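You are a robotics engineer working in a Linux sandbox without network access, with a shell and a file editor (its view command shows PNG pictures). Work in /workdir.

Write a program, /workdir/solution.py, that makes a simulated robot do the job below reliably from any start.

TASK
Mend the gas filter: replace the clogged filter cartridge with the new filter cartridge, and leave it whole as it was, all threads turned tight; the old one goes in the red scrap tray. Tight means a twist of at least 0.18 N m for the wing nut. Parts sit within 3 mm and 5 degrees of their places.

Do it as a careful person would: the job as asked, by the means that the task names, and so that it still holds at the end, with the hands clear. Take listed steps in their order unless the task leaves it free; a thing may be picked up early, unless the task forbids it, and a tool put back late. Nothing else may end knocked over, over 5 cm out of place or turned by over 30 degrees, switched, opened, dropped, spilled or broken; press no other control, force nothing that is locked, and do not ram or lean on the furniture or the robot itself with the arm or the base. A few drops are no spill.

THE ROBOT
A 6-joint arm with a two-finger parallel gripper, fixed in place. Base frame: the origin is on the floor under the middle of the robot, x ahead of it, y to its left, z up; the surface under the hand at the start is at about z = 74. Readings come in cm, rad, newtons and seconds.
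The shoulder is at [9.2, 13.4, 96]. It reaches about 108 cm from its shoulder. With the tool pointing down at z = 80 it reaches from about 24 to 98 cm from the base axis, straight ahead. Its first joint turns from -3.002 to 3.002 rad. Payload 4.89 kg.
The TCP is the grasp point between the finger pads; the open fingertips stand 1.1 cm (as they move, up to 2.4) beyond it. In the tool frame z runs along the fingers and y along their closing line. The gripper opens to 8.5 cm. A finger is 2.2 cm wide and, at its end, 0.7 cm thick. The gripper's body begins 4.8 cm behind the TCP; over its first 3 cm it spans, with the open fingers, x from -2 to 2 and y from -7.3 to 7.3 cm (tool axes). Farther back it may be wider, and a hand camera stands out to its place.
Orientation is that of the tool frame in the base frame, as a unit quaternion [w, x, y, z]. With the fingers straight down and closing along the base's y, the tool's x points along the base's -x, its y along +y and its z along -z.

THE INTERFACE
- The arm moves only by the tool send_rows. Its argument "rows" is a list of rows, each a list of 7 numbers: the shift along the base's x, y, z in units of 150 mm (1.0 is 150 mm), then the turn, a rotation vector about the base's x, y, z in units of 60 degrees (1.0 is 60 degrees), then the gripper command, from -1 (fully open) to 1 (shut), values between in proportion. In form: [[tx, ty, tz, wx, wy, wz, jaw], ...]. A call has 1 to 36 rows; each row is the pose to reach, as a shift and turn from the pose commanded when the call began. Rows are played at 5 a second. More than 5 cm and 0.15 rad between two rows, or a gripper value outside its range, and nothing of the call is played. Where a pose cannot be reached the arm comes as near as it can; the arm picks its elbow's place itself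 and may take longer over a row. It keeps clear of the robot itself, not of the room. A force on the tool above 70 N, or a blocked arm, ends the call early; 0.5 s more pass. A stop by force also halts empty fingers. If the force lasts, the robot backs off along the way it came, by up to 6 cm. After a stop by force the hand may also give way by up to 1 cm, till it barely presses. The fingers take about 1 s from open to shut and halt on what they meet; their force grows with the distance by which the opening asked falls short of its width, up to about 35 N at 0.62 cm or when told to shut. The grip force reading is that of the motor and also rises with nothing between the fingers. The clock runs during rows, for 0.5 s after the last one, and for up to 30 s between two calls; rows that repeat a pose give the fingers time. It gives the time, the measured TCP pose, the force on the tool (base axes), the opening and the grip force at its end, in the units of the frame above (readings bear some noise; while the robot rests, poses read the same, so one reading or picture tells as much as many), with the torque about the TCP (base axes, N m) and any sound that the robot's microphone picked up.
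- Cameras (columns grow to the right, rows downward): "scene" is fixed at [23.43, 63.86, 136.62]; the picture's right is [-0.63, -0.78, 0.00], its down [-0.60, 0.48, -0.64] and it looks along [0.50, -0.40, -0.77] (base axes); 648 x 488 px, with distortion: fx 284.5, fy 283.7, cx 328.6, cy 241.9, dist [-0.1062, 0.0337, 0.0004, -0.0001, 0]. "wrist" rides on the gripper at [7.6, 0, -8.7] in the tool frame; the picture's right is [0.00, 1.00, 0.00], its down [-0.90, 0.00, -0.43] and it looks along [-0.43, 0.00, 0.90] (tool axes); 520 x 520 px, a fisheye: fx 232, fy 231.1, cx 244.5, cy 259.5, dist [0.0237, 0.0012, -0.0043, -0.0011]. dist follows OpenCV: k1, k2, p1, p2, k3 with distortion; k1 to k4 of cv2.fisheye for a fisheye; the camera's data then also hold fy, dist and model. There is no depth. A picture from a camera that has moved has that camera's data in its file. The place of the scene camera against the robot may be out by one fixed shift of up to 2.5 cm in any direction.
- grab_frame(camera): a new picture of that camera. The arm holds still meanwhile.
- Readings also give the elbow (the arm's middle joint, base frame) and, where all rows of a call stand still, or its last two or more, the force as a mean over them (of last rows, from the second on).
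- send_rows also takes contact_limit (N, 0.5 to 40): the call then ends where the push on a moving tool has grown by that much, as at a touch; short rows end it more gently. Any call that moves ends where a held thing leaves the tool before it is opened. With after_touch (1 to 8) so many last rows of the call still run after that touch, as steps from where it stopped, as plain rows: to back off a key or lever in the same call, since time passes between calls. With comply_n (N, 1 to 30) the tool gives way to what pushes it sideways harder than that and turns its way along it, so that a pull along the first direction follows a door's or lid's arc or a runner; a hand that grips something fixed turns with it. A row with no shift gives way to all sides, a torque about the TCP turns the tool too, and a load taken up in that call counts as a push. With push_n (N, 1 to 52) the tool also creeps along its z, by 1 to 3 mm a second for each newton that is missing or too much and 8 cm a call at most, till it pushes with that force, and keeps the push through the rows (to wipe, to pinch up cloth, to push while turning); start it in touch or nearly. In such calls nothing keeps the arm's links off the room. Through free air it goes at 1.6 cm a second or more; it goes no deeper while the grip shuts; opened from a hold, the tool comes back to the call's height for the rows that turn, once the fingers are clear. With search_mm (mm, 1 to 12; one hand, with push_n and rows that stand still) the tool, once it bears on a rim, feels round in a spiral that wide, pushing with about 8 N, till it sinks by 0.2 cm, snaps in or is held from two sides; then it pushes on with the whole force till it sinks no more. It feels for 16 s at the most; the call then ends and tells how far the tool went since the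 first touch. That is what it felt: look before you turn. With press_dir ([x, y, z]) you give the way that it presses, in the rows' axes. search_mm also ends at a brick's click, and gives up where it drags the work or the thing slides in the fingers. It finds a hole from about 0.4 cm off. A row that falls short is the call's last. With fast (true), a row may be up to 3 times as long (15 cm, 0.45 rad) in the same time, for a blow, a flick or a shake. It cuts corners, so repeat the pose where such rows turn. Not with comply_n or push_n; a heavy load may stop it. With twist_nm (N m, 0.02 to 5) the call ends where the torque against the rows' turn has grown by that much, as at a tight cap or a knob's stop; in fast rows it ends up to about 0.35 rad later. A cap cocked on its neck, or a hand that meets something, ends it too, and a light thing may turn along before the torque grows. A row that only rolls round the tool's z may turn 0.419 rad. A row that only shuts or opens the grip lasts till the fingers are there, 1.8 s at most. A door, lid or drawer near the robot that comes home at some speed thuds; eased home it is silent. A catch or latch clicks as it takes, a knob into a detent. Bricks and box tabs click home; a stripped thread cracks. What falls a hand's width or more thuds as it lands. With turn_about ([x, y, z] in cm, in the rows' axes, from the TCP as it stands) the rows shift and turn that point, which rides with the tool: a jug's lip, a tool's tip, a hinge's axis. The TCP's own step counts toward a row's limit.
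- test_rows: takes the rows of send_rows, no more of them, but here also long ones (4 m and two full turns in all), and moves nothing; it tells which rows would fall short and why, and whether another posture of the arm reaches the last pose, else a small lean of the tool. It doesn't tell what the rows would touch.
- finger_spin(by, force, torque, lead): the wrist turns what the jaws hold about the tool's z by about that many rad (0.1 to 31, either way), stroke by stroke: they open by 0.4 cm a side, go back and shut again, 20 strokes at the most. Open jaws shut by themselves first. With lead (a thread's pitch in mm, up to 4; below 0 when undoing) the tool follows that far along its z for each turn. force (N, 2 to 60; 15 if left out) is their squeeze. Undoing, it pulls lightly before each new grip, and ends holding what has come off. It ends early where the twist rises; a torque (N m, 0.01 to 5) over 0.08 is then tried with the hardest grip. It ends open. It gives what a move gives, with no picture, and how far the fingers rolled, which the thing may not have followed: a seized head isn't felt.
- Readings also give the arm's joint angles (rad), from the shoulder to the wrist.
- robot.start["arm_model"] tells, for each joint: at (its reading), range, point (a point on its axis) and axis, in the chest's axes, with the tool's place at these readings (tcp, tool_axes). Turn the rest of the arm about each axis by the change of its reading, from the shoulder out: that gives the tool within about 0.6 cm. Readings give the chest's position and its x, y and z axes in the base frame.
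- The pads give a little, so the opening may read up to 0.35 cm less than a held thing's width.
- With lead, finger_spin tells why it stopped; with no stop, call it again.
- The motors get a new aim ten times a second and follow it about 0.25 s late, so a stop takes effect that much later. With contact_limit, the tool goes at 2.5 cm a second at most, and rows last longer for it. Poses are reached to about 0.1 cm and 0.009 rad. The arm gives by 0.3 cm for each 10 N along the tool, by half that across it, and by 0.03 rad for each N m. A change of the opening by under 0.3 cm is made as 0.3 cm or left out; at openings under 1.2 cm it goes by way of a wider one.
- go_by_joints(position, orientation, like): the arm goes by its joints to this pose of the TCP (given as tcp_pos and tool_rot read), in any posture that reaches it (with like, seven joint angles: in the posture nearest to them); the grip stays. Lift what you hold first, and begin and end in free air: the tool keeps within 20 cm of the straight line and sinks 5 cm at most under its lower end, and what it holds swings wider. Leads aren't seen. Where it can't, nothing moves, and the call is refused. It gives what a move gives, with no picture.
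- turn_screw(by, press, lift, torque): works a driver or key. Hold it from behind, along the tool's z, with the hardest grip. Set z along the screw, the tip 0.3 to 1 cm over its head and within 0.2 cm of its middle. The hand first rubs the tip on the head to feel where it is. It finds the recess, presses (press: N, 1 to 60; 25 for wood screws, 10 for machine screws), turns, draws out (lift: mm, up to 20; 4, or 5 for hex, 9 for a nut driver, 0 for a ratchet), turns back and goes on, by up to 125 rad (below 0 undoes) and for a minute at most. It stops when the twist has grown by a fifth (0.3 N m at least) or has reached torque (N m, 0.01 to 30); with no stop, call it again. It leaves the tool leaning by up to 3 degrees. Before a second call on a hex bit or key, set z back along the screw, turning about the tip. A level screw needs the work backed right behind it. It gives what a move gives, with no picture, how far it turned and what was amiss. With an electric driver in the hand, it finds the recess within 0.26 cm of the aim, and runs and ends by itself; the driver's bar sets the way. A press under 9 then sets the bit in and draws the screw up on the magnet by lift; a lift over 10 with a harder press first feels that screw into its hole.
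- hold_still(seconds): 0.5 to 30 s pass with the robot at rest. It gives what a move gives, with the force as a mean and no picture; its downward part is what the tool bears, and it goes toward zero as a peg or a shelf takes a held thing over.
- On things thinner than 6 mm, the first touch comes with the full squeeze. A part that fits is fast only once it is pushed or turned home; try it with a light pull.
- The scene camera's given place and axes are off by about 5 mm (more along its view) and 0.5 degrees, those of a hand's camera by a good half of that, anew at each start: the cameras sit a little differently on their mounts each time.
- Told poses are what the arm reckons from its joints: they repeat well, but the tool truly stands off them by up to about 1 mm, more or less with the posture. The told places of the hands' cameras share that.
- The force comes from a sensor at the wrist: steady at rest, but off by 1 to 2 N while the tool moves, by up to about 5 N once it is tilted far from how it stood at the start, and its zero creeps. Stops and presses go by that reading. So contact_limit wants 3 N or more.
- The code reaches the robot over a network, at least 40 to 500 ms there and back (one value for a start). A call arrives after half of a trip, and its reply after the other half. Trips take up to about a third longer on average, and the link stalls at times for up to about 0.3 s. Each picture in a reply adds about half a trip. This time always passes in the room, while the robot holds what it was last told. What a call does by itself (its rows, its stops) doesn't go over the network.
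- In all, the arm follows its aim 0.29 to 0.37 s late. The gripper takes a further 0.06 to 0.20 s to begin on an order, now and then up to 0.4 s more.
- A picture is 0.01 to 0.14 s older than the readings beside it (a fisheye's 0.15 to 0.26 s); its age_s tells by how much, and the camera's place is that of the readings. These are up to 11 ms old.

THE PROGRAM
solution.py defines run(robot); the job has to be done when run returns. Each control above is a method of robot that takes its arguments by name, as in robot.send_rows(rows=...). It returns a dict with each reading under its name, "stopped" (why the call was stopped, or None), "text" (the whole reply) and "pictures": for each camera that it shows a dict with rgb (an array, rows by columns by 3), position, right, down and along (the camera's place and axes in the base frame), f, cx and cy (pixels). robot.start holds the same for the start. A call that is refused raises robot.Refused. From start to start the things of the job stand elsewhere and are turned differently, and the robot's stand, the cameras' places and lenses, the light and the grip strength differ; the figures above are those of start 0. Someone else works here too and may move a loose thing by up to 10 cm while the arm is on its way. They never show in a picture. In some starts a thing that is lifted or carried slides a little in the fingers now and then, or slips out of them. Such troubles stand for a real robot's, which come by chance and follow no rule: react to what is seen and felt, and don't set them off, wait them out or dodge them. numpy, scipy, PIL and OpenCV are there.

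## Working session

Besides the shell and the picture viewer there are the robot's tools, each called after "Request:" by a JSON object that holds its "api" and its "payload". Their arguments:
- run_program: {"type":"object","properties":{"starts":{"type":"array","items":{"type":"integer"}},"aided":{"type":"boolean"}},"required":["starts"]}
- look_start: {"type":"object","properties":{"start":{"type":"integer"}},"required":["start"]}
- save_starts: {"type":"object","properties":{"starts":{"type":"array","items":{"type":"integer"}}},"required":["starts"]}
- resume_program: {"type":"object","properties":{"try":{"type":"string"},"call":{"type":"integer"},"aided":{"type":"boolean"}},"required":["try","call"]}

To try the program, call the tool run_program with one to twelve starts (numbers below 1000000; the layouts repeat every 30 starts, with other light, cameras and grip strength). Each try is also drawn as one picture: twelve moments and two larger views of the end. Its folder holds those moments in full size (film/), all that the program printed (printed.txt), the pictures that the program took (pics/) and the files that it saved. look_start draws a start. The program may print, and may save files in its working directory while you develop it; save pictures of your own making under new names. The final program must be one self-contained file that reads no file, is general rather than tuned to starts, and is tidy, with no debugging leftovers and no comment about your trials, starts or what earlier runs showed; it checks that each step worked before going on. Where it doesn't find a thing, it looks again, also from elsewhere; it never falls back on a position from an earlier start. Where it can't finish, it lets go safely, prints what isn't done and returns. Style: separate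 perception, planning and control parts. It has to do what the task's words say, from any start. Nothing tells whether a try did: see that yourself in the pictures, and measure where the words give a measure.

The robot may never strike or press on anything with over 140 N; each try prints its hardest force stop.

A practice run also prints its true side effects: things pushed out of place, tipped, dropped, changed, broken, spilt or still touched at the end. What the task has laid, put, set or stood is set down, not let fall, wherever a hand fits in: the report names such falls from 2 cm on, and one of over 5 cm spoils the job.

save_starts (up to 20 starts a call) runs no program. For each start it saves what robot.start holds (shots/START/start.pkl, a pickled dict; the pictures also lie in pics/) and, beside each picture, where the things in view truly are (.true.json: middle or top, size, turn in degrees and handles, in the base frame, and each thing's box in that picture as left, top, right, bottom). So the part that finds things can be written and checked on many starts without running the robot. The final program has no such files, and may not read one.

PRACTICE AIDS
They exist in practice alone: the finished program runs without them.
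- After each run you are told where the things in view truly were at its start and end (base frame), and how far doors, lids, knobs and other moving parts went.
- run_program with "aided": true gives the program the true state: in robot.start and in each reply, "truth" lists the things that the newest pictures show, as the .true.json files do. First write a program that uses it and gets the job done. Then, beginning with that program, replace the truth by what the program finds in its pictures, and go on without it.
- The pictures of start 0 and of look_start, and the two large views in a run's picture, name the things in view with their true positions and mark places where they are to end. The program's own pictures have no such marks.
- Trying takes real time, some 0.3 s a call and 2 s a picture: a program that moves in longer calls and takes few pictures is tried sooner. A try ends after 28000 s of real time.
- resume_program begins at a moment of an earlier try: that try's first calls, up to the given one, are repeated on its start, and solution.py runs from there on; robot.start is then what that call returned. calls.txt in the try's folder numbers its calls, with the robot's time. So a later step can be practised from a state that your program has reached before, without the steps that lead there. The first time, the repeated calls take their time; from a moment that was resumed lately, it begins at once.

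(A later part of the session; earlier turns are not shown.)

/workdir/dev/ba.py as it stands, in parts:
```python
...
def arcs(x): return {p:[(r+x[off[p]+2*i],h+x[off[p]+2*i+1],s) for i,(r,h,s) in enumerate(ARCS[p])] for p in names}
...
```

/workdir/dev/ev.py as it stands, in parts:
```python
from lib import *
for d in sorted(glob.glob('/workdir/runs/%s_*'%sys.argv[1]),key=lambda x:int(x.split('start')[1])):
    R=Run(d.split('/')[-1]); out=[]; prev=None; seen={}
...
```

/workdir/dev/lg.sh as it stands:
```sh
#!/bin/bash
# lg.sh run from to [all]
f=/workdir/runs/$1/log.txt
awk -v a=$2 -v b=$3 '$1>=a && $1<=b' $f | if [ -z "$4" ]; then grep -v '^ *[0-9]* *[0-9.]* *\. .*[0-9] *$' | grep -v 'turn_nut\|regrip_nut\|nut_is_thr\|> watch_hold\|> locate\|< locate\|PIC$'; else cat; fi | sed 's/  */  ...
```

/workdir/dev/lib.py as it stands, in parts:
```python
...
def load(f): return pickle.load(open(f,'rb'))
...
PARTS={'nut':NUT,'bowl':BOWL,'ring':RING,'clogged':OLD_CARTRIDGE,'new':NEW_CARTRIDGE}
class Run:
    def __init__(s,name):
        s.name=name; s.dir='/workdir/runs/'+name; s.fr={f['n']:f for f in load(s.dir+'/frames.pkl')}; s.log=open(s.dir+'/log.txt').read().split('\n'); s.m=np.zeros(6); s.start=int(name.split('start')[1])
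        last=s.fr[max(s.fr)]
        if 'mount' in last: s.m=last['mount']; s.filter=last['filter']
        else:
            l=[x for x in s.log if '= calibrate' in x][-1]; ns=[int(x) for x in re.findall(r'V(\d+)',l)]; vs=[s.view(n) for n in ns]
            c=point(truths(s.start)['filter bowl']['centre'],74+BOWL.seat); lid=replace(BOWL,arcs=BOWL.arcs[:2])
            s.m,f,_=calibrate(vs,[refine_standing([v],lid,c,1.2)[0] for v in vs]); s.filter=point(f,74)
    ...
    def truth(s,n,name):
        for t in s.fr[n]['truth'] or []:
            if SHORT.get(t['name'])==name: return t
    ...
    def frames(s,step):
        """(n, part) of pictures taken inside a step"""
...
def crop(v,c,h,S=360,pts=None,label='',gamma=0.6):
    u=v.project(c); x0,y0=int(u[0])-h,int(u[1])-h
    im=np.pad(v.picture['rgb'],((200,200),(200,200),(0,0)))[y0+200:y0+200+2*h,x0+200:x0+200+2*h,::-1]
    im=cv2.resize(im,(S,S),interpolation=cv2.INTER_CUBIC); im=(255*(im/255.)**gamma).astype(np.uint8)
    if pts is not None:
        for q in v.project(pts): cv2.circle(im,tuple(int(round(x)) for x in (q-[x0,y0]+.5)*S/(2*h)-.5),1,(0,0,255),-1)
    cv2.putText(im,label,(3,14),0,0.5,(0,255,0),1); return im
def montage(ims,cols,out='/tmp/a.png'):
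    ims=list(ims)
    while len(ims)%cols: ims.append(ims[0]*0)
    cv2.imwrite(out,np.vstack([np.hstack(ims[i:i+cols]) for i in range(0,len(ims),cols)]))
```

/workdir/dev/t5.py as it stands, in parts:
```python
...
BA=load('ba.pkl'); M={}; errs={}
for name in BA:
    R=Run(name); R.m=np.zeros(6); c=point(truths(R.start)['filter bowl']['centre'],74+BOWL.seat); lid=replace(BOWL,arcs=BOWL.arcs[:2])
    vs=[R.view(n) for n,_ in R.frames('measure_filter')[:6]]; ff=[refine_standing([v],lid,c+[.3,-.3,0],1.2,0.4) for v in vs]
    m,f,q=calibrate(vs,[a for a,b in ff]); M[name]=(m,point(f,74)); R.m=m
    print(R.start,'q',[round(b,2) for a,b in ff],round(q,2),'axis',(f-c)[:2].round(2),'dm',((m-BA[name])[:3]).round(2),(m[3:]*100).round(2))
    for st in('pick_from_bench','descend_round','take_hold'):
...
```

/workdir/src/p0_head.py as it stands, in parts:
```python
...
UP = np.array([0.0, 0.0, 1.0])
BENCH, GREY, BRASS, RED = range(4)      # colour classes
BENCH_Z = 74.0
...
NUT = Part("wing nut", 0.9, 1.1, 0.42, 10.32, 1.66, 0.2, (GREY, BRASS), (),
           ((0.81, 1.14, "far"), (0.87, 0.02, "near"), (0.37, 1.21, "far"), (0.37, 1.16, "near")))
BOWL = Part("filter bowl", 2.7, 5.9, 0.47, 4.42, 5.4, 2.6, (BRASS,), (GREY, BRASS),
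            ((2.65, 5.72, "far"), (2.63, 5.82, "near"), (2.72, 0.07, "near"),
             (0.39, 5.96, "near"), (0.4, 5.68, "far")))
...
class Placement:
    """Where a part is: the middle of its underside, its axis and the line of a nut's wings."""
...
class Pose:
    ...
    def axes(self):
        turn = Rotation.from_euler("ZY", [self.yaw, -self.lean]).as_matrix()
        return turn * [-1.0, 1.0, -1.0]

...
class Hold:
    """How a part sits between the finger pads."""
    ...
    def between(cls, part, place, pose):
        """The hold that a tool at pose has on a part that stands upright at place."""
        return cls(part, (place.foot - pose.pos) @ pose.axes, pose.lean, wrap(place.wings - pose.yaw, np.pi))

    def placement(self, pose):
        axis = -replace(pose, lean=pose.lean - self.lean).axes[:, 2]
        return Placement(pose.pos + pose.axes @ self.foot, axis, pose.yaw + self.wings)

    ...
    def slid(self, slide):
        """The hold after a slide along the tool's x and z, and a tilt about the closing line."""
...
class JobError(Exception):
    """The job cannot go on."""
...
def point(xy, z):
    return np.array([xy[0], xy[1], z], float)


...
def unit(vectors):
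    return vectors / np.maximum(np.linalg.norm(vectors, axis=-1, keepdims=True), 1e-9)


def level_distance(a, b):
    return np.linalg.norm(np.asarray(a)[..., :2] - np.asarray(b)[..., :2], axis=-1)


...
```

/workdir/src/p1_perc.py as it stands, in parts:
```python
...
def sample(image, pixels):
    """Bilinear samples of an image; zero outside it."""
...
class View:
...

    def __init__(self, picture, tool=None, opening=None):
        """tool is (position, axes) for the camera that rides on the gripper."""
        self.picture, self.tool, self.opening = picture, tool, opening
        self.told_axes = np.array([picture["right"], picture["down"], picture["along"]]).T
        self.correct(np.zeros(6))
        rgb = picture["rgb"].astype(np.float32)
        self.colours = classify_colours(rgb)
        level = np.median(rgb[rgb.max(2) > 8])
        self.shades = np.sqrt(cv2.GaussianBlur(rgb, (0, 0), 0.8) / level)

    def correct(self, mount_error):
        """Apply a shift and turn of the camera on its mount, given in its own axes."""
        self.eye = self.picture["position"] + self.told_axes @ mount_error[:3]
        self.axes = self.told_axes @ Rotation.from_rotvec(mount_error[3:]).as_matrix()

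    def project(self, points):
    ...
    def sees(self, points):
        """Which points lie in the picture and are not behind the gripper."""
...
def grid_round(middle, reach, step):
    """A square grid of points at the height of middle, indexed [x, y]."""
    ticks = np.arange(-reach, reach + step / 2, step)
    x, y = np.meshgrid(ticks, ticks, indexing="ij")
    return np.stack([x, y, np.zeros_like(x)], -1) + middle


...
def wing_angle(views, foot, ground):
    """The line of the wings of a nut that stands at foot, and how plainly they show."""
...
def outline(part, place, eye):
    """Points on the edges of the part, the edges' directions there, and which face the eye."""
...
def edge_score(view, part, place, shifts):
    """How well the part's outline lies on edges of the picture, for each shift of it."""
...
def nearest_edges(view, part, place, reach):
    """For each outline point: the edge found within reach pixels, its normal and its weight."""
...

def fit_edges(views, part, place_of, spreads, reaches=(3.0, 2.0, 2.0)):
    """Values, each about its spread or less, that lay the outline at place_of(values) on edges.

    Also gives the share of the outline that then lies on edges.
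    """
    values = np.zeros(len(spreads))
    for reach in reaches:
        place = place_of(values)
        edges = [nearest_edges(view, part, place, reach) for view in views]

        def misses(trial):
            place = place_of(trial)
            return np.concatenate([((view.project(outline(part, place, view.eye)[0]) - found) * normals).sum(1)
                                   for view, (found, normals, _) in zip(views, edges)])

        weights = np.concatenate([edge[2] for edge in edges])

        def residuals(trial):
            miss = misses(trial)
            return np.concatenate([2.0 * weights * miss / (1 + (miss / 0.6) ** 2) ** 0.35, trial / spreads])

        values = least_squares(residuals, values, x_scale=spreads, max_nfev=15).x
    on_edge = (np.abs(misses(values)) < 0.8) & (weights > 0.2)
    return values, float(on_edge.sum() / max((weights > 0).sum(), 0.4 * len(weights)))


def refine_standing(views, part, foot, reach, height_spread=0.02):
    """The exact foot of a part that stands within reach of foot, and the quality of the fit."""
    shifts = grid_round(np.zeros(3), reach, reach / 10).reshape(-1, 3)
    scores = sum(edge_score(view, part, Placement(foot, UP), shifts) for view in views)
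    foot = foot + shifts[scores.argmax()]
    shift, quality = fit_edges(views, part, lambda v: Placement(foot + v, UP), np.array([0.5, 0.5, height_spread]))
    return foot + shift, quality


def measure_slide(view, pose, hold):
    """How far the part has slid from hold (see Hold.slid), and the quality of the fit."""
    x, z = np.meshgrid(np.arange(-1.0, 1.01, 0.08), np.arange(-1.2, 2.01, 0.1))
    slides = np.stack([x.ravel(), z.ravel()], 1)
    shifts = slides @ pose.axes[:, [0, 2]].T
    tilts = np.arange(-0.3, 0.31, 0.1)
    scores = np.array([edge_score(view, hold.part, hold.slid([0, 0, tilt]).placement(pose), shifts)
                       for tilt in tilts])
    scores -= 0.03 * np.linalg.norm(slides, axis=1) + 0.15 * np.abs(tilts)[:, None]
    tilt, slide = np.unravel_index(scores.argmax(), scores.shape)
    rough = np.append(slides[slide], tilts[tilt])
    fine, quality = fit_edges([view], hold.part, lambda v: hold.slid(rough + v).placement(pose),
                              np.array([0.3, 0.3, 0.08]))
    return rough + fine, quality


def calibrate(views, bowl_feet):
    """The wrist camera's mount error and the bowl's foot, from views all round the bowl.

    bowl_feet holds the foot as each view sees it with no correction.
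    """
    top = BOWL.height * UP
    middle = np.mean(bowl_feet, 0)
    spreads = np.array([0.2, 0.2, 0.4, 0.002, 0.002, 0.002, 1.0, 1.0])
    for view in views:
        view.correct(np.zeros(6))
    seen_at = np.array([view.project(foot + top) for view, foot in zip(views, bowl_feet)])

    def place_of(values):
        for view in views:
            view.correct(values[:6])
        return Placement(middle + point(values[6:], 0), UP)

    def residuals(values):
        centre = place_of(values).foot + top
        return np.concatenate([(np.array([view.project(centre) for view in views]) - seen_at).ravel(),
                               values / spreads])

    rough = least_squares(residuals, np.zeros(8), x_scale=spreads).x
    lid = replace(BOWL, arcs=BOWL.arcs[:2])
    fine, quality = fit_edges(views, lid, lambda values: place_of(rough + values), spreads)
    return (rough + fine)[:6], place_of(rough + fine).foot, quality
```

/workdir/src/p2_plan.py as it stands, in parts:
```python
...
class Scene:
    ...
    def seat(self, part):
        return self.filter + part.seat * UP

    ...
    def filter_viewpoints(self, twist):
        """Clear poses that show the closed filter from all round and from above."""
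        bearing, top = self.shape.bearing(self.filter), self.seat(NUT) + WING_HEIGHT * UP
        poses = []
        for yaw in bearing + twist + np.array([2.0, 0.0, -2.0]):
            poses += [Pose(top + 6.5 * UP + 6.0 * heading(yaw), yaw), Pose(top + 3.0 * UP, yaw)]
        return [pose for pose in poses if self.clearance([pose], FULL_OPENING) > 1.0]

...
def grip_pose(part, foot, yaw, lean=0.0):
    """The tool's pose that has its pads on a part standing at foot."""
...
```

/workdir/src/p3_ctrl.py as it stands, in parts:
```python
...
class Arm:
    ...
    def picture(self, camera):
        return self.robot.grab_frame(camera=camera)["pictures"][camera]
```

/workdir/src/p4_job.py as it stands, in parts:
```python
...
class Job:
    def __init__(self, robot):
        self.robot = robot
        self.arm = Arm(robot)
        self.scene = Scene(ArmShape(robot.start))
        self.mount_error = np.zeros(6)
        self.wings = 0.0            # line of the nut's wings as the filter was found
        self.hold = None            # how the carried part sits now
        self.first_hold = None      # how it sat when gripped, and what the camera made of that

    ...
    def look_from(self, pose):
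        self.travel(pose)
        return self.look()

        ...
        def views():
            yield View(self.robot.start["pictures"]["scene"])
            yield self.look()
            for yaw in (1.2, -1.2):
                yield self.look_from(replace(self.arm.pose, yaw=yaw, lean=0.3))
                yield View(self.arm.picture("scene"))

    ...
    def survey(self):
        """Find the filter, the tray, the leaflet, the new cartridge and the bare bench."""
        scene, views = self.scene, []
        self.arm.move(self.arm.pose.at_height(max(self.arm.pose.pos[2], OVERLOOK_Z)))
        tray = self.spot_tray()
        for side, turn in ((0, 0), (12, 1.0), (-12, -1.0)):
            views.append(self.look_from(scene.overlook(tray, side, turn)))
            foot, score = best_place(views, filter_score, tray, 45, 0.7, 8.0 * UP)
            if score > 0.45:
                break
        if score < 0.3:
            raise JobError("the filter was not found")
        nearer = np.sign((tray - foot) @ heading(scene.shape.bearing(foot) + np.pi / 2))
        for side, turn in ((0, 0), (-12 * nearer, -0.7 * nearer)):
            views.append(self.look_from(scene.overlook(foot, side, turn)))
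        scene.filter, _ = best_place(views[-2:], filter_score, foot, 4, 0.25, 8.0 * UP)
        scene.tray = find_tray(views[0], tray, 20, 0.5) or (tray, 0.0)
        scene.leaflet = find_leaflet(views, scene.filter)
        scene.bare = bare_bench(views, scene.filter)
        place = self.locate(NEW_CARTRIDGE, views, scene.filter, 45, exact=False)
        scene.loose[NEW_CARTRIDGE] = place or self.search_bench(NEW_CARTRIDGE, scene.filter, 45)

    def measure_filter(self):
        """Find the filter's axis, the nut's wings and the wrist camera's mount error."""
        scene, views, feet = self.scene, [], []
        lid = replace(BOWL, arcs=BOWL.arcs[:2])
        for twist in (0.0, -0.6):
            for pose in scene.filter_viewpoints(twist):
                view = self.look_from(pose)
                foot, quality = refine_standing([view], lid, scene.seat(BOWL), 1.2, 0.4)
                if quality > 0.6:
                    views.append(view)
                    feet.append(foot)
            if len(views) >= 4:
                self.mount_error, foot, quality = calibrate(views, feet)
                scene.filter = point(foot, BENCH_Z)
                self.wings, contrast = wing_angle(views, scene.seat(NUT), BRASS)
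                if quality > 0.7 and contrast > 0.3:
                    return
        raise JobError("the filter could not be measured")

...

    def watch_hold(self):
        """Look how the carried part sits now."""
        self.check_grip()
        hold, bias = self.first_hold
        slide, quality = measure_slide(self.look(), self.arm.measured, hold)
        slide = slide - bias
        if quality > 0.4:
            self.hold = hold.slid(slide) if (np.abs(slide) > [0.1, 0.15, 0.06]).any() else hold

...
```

View /tmp/a.png

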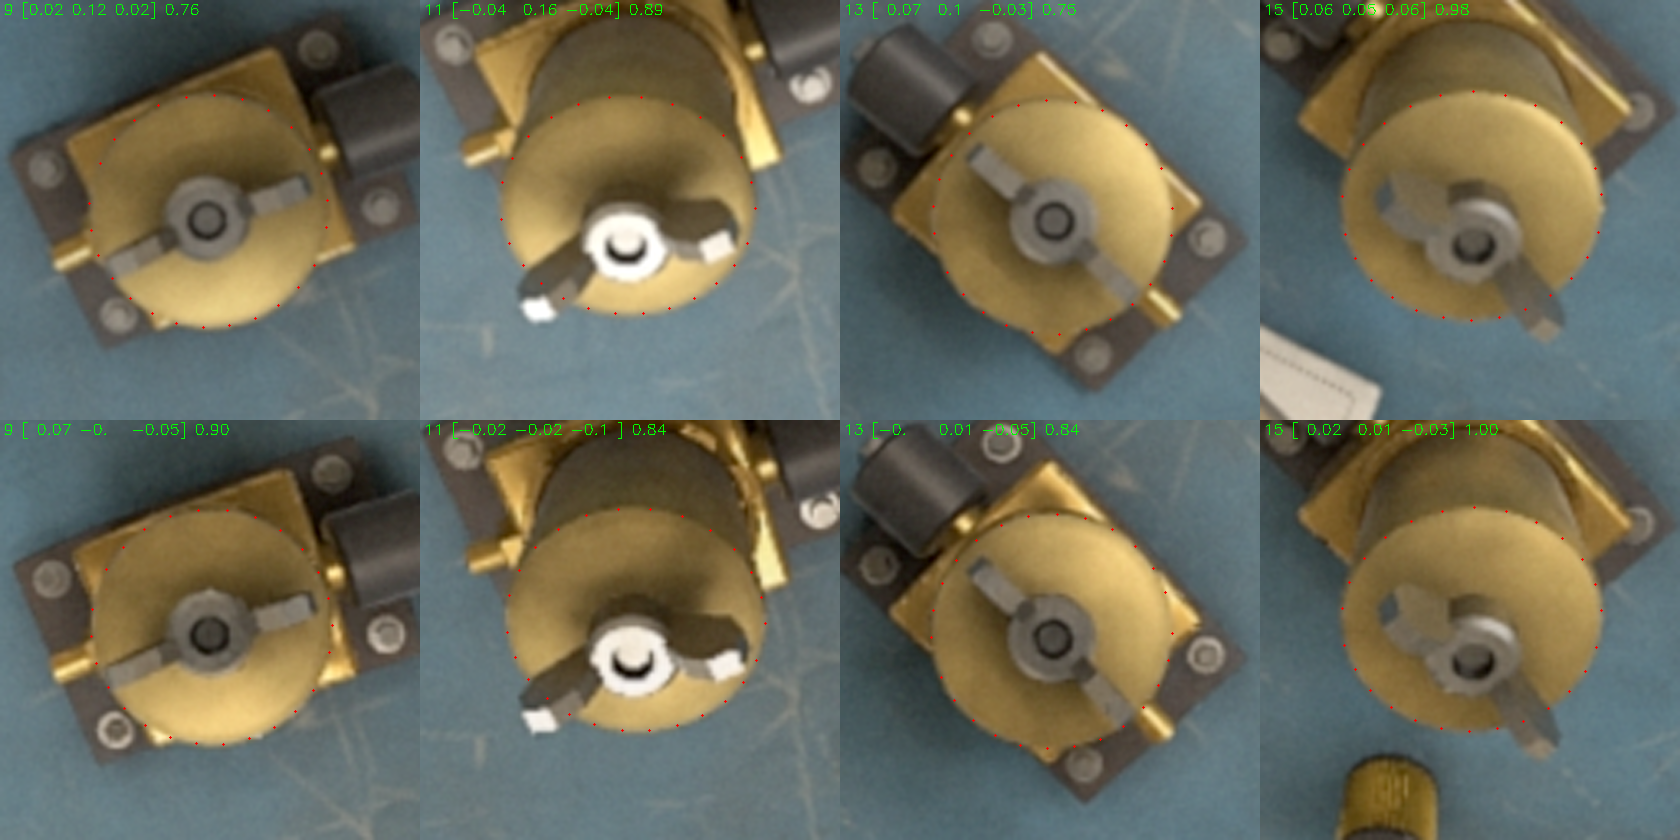

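```bash
cd /workdir; python - <<'E'
s=open('src/p1_perc.py').read()
s=s.replace('''    def __init__(self, picture, tool=None, opening=None):
        """tool is (position, axes) for the camera that rides on the gripper."""
        self.picture, self.tool, self.opening = picture, tool, opening
        self.told_axes = np.array([picture["right"], picture["down"], picture["along"]]).T
        self.correct(np.zeros(6))
''','''    def __init__(self, picture, tool=None, opening=None):
        """tool is (position, axes) for the camera that rides on the gripper."""
        self.picture, self.tool, self.opening = picture, tool, opening
        self.eye = np.array(picture["position"])
        self.axes = np.array([picture["right"], picture["down"], picture["along"]]).T
''')
s=s.replace('''        """Apply a shift and turn of the camera on its mount, given in its own axes."""
        self.eye = self.picture["position"] + self.told_axes @ mount_error[:3]
        self.axes = self.told_axes @ Rotation.from_rotvec(mount_error[3:]).as_matrix()
''','''        """Apply a shift of the camera on its mount, given in its own axes."""
        self.eye = self.picture["position"] + self.axes @ mount_error
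''')
i=s.index('def refine_standing'); j=s.index('def measure_slide')
s=s[:i]+'''def refine_standing(view, part, foot, reach, depth=0.0):
    """The exact foot of a part that stands within reach of foot, and the quality of the fit.

    Its distance from the camera may be out by up to depth.
    """
    ray = unit(foot + part.height * UP - view.eye)
    level = grid_round(np.zeros(3), reach, min(0.08, reach / 8)).reshape(-1, 3)
    shifts = np.concatenate([level + farther * ray for farther in np.arange(-depth, depth + 0.01, 0.3)])
    foot = foot + shifts[edge_score(view, part, Placement(foot, UP), shifts).argmax()]
    spreads = np.array([0.5, 0.5, 0.02 + depth])
    shift, quality = fit_edges(view, part, lambda shift: Placement(foot + shift, UP), spreads)
    return foot + shift, quality


'''+s[j:]
i=s.index('def fit_edges'); j=s.index('def refine_standing')
s=s[:i]+'''def fit_edges(view, part, place_of, spreads):
    """Values, each about its spread or less, that lay the outline at place_of(values) on edges.

    Also gives the share of the outline that then lies on edges.
    """
    values = np.zeros(len(spreads))
    for reach in (3.0, 2.0, 2.0):
        found, normals, weights = nearest_edges(view, part, place_of(values), reach)

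        def misses(trial):
            return ((view.project(outline(part, place_of(trial), view.eye)[0]) - found) * normals).sum(1)

        def residuals(trial):
            miss = misses(trial)
            return np.concatenate([2.0 * weights * miss / (1 + (miss / 0.6) ** 2) ** 0.35, trial / spreads])

        values = least_squares(residuals, values, x_scale=spreads, max_nfev=15).x
    on_edge = (np.abs(misses(values)) < 0.8) & (weights > 0.2)
    return values, float(on_edge.sum() / max((weights > 0).sum(), 0.4 * len(weights)))


'''+s[j:]
s=s.replace("fit_edges([view], hold.part","fit_edges(view, hold.part")
i=s.index('def calibrate')
s=s[:i]+'''def calibrate(views, foot):
    """The wrist camera's mount error and the bowl's foot, from views all round the closed filter.

    Also gives the number of views that agree with them.
    """
    lid = replace(BOWL, arcs=BOWL.arcs[:2])
    error = np.zeros(3)
    for reach, depth in ((1.2, 0.9), (0.4, 0.3)):
        for view in views:
            view.correct(error)
        fits = [refine_standing(view, lid, foot, reach, depth) for view in views]
        good = np.array([quality > 0.65 for _, quality in fits])

        def misses(values):
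            return np.array([seen + view.axes @ (values[:3] - error) - point(values[3:], foot[2])
                             for view, (seen, _) in zip(views, fits)]) * good[:, None]

        values = least_squares(lambda values: np.append(misses(values), 0.05 * values[:3]),
                               np.append(error, foot[:2]), loss="soft_l1", f_scale=0.06).x
        agreeing = int((good & (np.linalg.norm(misses(values), axis=1) < 0.25)).sum())
        error, foot = values[:3], point(values[3:], foot[2])
    for view in views:
        view.correct(error)
    return error, foot, agreeing
'''
open('src/p1_perc.py','w').write(s)
s=open('src/p4_job.py').read()
i=s.index('        scene, views, feet = self.scene, [], []'); j=s.index('        raise JobError("the filter could not be measured")')
s=s[:i]+'''        scene, views = self.scene, []
        for twist in (0.0, -0.6):
            views += [self.look_from(pose) for pose in scene.filter_viewpoints(twist)]
            mount_error, foot, agreeing = calibrate(views, scene.seat(BOWL))
            if agreeing >= 4:
                self.mount_error, scene.filter = mount_error, point(foot, BENCH_Z)
                self.wings, contrast = wing_angle(views, scene.seat(NUT), BRASS)
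                if contrast > 0.3:
                    return
'''+s[j:]
s=s.replace("self.mount_error = np.zeros(6)","self.mount_error = np.zeros(3)")
s=s.replace("refine_standing([view],","refine_standing(view,").replace("refine_standing(views, part","refine_standing(views[0], part")
open('src/p4_job.py','w').write(s)
s=open('dev/lib.py').read()
s=s.replace("s.m=np.zeros(6)","s.m=np.zeros(3)").replace("""s.m=last['mount']; s.filter=last['filter']""","""s.m=last['mount'][:3]; s.filter=last['filter']
        if len(last['mount'])==6 and os.path.exists('/workdir/dev/cal.pkl'): s.m,s.filter=load('/workdir/dev/cal.pkl')[name]""")
i=s.index("        else:\n            l=[x"); j=s.index("    def rgb"); s=s[:i]+s[j:]
open('dev/lib.py','w').write(s)
s=open('dev/t5.py').read()
s=s.replace("R.m=np.zeros(6)","R.m=np.zeros(3)").replace("; ff=[refine_standing([v],lid,c+[.3,-.3,0],1.2,0.4) for v in vs]","").replace("calibrate(vs,[a for a,b in ff])","calibrate(vs,c+[.3,-.3,0])")
s=s.replace("[round(b,2) for a,b in ff],round(q,2)","q").replace("((m-BA[name])[:3]).round(2),(m[3:]*100).round(2)","(m-BA[name][:3]).round(2)").replace("refine_standing([v]","refine_standing(v")
open('dev/t5.py','w').write(s)
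E
cd dev; time python t5.py
```

```text
0 q 6 axis [-0.07  0.05] dm [ 0.   -0.03 -0.03]
1 q 6 axis [0.01 0.05] dm [-0.02 -0.02  0.05]
11 q 6 axis [-0.    0.08] dm [-0.05 -0.01 -0.05]
14 q 6 axis [0.02 0.01] dm [-0.01  0.03 -0.03]
17 q 6 axis [-0.04 -0.03] dm [ 0.04  0.09 -0.04]
2 q 6 axis [-0.03  0.1 ] dm [-0.   -0.02  0.03]
21 q 5 axis [-0.06 -0.02] dm [ 0.01 -0.    0.  ]
23 q 5 axis [-0.01  0.04] dm [-0.01  0.01 -0.03]
25 q 6 axis [0.01 0.08] dm [ 0.04 -0.04 -0.02]
3 q 6 axis [-0.03 -0.02] dm [ 0.05  0.05 -0.03]
5 q 6 axis [ 0.04 -0.04] dm [-0.02 -0.03 -0.07]
8 q 5 axis [-0.08  0.04] dm [-0.06  0.04  0.01]
('bowl', 'descend_round') 13 [0.01 0.01 0.94] [0.05 0.04 0.05] [0.09 0.1 ] 0.8
('bowl', 'pick_from_bench') 16 [0.03 0.03 0.97] [0.05 0.04 0.02] [0.08 0.11] 0.93
('bowl', 'take_hold') 12 [-0.01  0.03  0.93] [0.06 0.04 0.07] [0.09 0.1 ] 0.73
('new', 'descend_round') 12 [0.05 0.   0.91] [0.07 0.07 0.07] [0.16 0.1 ] 0.77
('new', 'pick_from_bench') 13 [ 0.05 -0.    0.89] [0.08 0.05 0.08] [0.19 0.08] 0.62
('new', 'take_hold') 12 [0.01 0.03 0.87] [0.1  0.05 0.06] [0.21 0.07] 0.74
('nut', 'descend_round') 10 [0.01 0.02 0.84] [0.05 0.04 0.06] [0.07 0.08] 0.7
('nut', 'pick_from_bench') 12 [ 0.02 -0.01  0.81] [0.07 0.05 0.11] [0.11 0.12] 0.59
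('nut', 'take_hold') 10 [0.   0.03 0.8 ] [0.05 0.05 0.03] [0.1  0.15] 0.75
('ring', 'descend_round') 13 [0.   0.01 0.97] [0.06 0.04 0.02] [0.11 0.05] 0.94
('ring', 'pick_from_bench') 14 [0.01 0.02 0.93] [0.07 0.04 0.04] [0.14 0.1 ] 0.86
('ring', 'take_hold') 12 [ 0.   -0.01  0.91] [0.04 0.05 0.06] [0.09 0.15] 0.81
real	0m37.123s
user	0m36.079s
sys	0m0.681s
```

```bash
cd /workdir/dev; cat > t7.py <<'E'
from lib import *
np.set_printoptions(linewidth=200,suppress=True)
errs={}; bad=[]; ims=[]
for d in sorted(sum([glob.glob('/workdir/runs/%s_*'%a) for a in sys.argv[1:]],[])):
    R=Run(d.split('/')[-1])
    for n,_ in R.frames('watch_hold'):
        h=R.fr[n]['hold']; p=h['part']; t=R.truth(n,p); P=PARTS[p]
        if t is None or t['tilt']>30 or n>270: continue
        pose=R.pose(n); v=R.view(n); hc=1.1 if P is NUT else P.height/2
        g=grip_pose(P,np.zeros(3),0.0,h['lean']); hold=Hold.between(P,Placement(np.zeros(3),UP),g); hold=replace(hold,wings=h['wings'])
        sl,q=measure_slide(v,pose,hold); pl=hold.slid(sl).placement(pose)
        e=(pl.foot+hc*pl.axis-t['centre'])@pose.axes; et=np.degrees(np.arccos(pl.axis[2]))*np.sign(sl[2]) if t['tilt']==0 else np.degrees(np.arccos(pl.axis[2]))-t['tilt']
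        errs.setdefault(p,[]).append([e[0],e[2],et,q])
        if abs(e[0])>0.2 or abs(e[2])>0.3 or abs(et)>5:
            print(R.name,n,p,e.round(2),round(et),t['tilt'],round(q,2)); ims.append(crop(v,np.array(t['centre']),int(22+17*P.radius),320,outline(P,pl,v.eye)[0][::2],f'{R.start} {n}'))
for k,e in errs.items(): e=np.array(e); print(k,len(e),np.median(e,0).round(2),e.std(0).round(2),e[:,3].min().round(2))
if ims: montage(ims[:15],5)
E
time python t7.py 014
```

```text
014_start0 112 nut [-0.36  0.04  0.4 ] 3 0 0.79
014_start0 130 nut [ 0.2   0.05 -0.18] -5 0 0.74
014_start0 132 nut [ 0.22  0.05 -0.28] -4 0 0.85
014_start0 169 clogged [-0.25  0.01  0.16] -1 0 0.76
014_start0 214 ring [-0.95  0.03  0.99] 5 0 0.7
014_start0 251 nut [-0.24  0.04  0.19] 8 0 0.81
014_start1 112 nut [-0.19 -0.02  0.26] 8 0 0.57
014_start1 114 nut [-0.29 -0.    0.42] 4 0 0.66
014_start1 127 bowl [ 0.54 -0.02 -1.02] -6 0 0.7
014_start1 176 new [-0.28  0.    0.23] -3 0 0.63
014_start1 229 nut [-0.24  0.03  0.33] 1 0 0.88
014_start1 231 nut [-0.53  0.08  0.64] 3 0 0.81
014_start11 107 nut [-0.13  0.03  0.31] 4 0 0.91
014_start11 213 new [ 0.25  0.02 -0.22] 4 0 0.77
014_start11 215 new [ 0.22  0.03 -0.24] 4 0 0.8
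014_start11 219 new [ 0.98 -0.07 -0.73] 18 0 0.78
014_start11 239 ring [-0.76  0.03  0.69] 9 1 0.74
014_start14 112 nut [-0.33 -0.03  0.38] 2 0 0.72
014_start14 114 nut [-0.22 -0.04  0.29] 1 0 0.67
014_start14 154 clogged [-0.29 -0.05  0.25] 1 0 0.55
014_start14 196 ring [-0.2  -0.01 -0.04] -18 20 0.7
014_start17 114 nut [-0.46  0.02  0.57] 5 0 0.72
014_start17 180 new [-0.21 -0.04  0.03] -3 0 0.79
014_start2 112 nut [-0.27  0.05  0.36] 2 1 0.75
014_start2 114 nut [-0.23  0.03  0.23] 5 1 0.58
014_start21 112 nut [-0.26  0.01  0.46] 3 0 0.78
014_start21 114 nut [-0.25  0.09  0.29] 1 0 0.85
014_start21 255 nut [-0.18  0.06  0.24] 6 0 0.7
014_start23 110 nut [-0.17  0.04  0.11] 8 0 0.75
014_start25 112 nut [-0.31  0.01  0.23] 6 0 0.79
014_start25 256 nut [-0.3   0.04  0.29] 4 0 0.77
014_start3 112 nut [-0.35  0.07  0.51] 8 0 0.87
014_start3 176 new [-0.23  0.03  0.13] -1 0 0.71
014_start5 112 nut [-0.2   0.    0.24] 4 0 0.77
014_start5 114 nut [-0.15  0.03  0.2 ] 8 0 0.75
014_start5 196 ring [-0.75 -0.05  0.6 ] 12 0 0.79
014_start8 103 nut [-0.33 -0.    0.41] 3 0 0.77
014_start8 161 new [-0.22 -0.03  0.11] 0 0 0.67
014_start8 230 nut [-0.23  0.04  0.24] 5 0 0.79
nut 41 [-0.18  0.24  2.82  0.75] [0.15 0.18 2.95 0.1 ] 0.52
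bowl 49 [-0.   -0.   -0.03  0.86] [0.09 0.16 0.94 0.09] 0.66
ring 52 [-0.01  0.01  0.23  0.86] [0.21 0.21 3.44 0.08] 0.7
clogged 22 [-0.08  0.07  0.4   0.77] [0.09 0.09 0.63 0.09] 0.53
new 32 [ 0.02  0.   -0.25  0.8 ] [0.21 0.16 3.46 0.1 ] 0.54
real	0m51.255s
user	0m49.592s
sys	0m0.290s
```

```bash
cd /workdir/dev; cat > t8.py <<'E'
from lib import *
ims=[]
for name,lo,hi,p in (('014_start5',231,250,'nut'),('014_start23',112,120,'nut'),('014_start25',258,270,'nut'),('014_start2',187,193,'ring')):
    R=Run(name)
    for n in sorted(R.fr):
        if lo<=n<=hi and R.truth(n,p):
            t=R.truth(n,p); v=R.view(n); d=np.linalg.norm(v.eye-t['centre']); ims.append(crop(v,np.array(t['centre']),int(232*(3.2 if name=='014_start5' else 6)/d),380,None,f"{R.start} {n} y{t['yaw']} t{t['tilt']} z{t['foot_top_z']}",0.8))
print(len(ims)); montage(ims[:12],4)
E
python t8.py; ./lg.sh 014_start2 186 194; ./lg.sh 014_start25 258 270
```

```text
10
 187 423.1 = best_place (V187) -> ([46.71 41.20 74.00],0.92)
 187 423.1 = refine_standing (V187) ring -> ([46.67 41.13 74.00],0.92)
 188 425.2 < descend_round True
 188 425.2 > take_hold ring [46.67 41.13 74.00]
 190 427.5 = refine_standing (V190) ring -> ([46.70 41.12 74.00],0.83)
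 190 427.5 = measure_slide V190 -> ([0.07 -0.11 0.02],0.87)
 190 427.5 < take_hold H([-0.05 -0.02 2.48] l0.2 w0)
 190 427.5 > lift 7.30
 192 432.9 PIC ring[46.8 41.1 81.8] y-90 t0
 192 432.9 = measure_slide V192 -> ([-0.02 -0.01 -0.00],0.91)
 192 432.9 < watch_hold H([-0.05 -0.02 2.48] l0.2 w0)
 192 432.9 > put_on_post
 192 432.9 > align_over_post 0.75
 193 437.0 . 14 [58.4 49.39 89.2] y44 F [0.5 -0.6 -0.2] T -0.02 w 2.0 g 0.1 STOP stopped in row 11: the held thing left the tool; the commanded pose is now the measured o
 193 437.0 ! align_over_post PartLost 
 193 437.0 ! put_on_post PartLost 
 193 437.0 > recover ring
 193 437.0 > release ring
 260 549.0 > pick_from_bench nut
 260 549.0 ! pick_from_bench JobError the wing nut cannot be reached
 260 549.0 ! transfer JobError the wing nut cannot be reached
```

View /tmp/a.png

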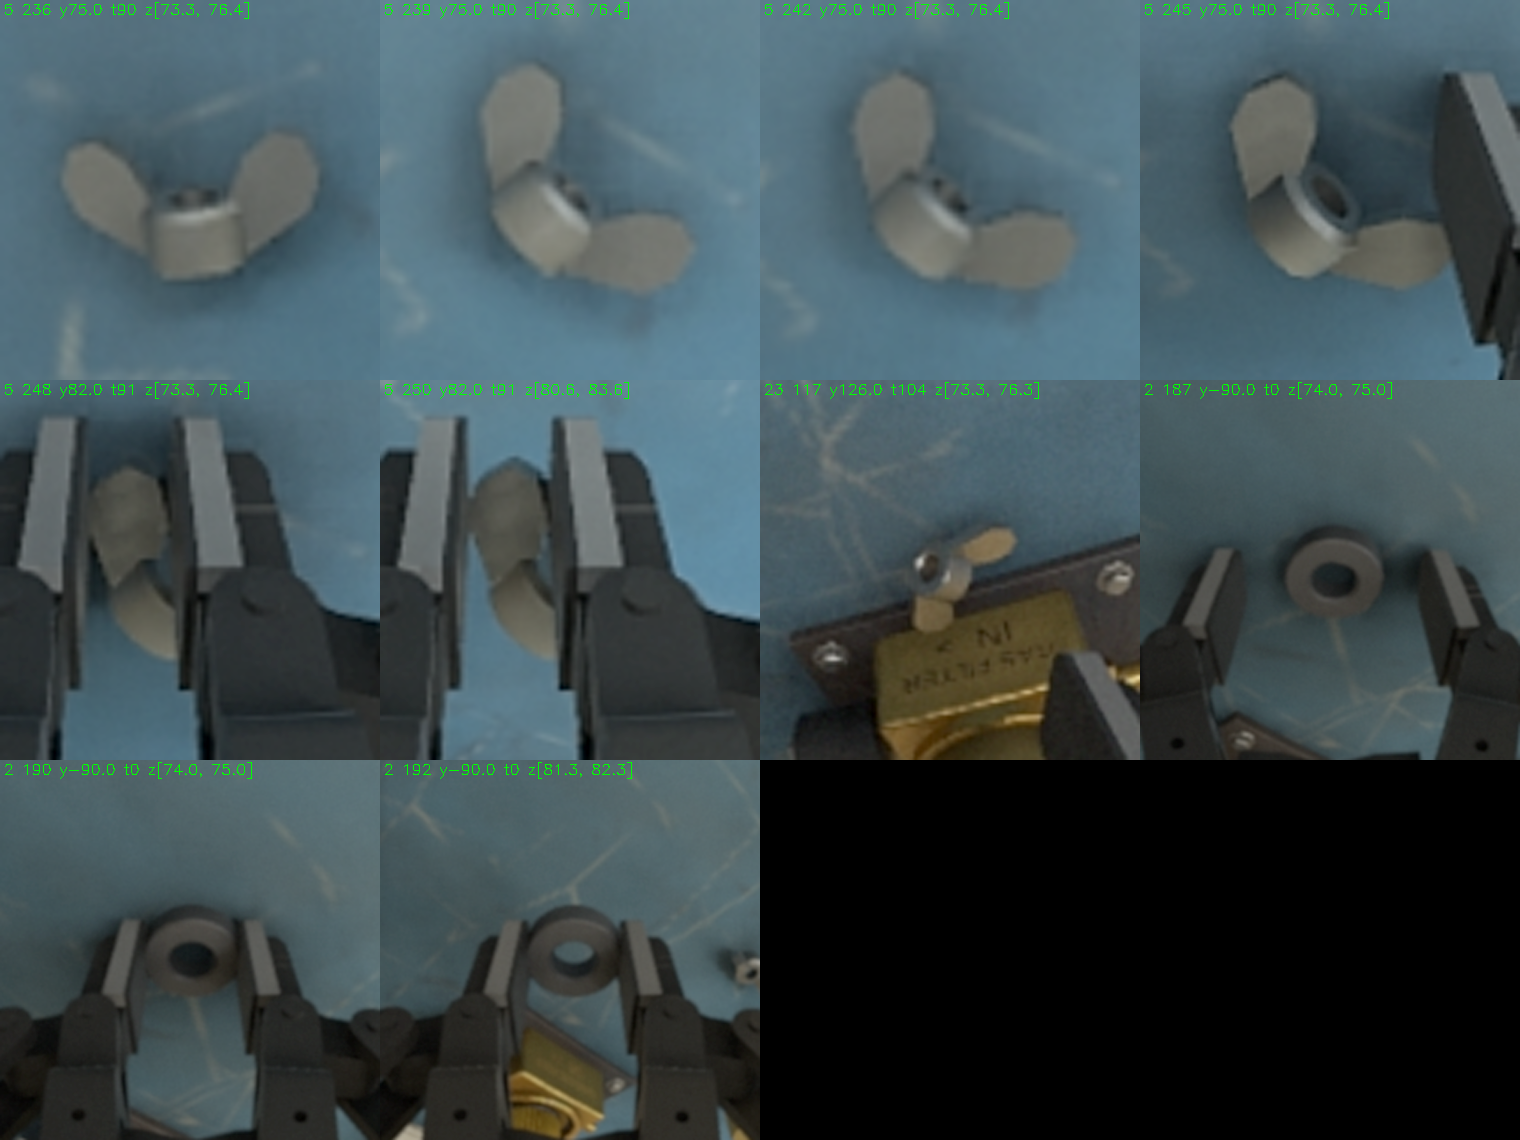

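```bash
cd /workdir/dev; cat > t9.py <<'E'
from lib import *
def ortho(v,c,half,res,ticks=True):
    g=grid_round(c,half,res); im=sample(v.picture['rgb'][:,:,::-1].copy(),v.project(g)); im=(255*(im/255.)**0.7).astype(np.uint8)
    for k in range(-int(half),int(half)+1):
        p=int(round((k+half)/res))
        for m in range(-int(half),int(half)+1): cv2.circle(im,(p,int(round((m+half)/res))),2 if k%5==0 and m%5==0 else 1,(0,0,255),-1)
    return im
R=Run('014_start25'); c=np.array([54.5,45,74.]); fs=[n for n,_ in R.frames('measure_filter')]
ims=[ortho(R.view(fs[0]),c+0.5*UP,9,1/28),ortho(R.view(fs[2]),c+4.4*UP,9,1/28),ortho(R.view(fs[2]),c+2.4*UP,9,1/28)]
R5=Run('014_start5'); t=R5.truth(236,'nut'); v=R5.view(236); ims.append(cv2.resize(ortho(v,np.array(t['centre']),3,1/84),ims[0].shape[:2])); print(t,v.eye)
R2=Run('014_start2'); n=[n for n in R2.fr if 160<n<190]; c2=np.array([59.5,50,74])
best=sorted(n,key=lambda k:-level_distance(R2.view(k).eye,c2)*R2.view(k).sees(c2+2*UP))
B=[box for box in ()]
for k in best[:2]:
    v=R2.view(k); ims.append(crop(v,c2+3*UP,90,505,None,str(k)))
montage(ims,3)
E
python t9.py
```

```text
{'name': 'wing nut', 'centre': [43.9, 53.6, 74.9], 'size': [4.4, 1.8, 2.2], 'yaw': 75.0, 'tilt': 90, 'foot_top_z': [73.3, 76.4]} [38.94962051 55.45945036 92.60962434]
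```

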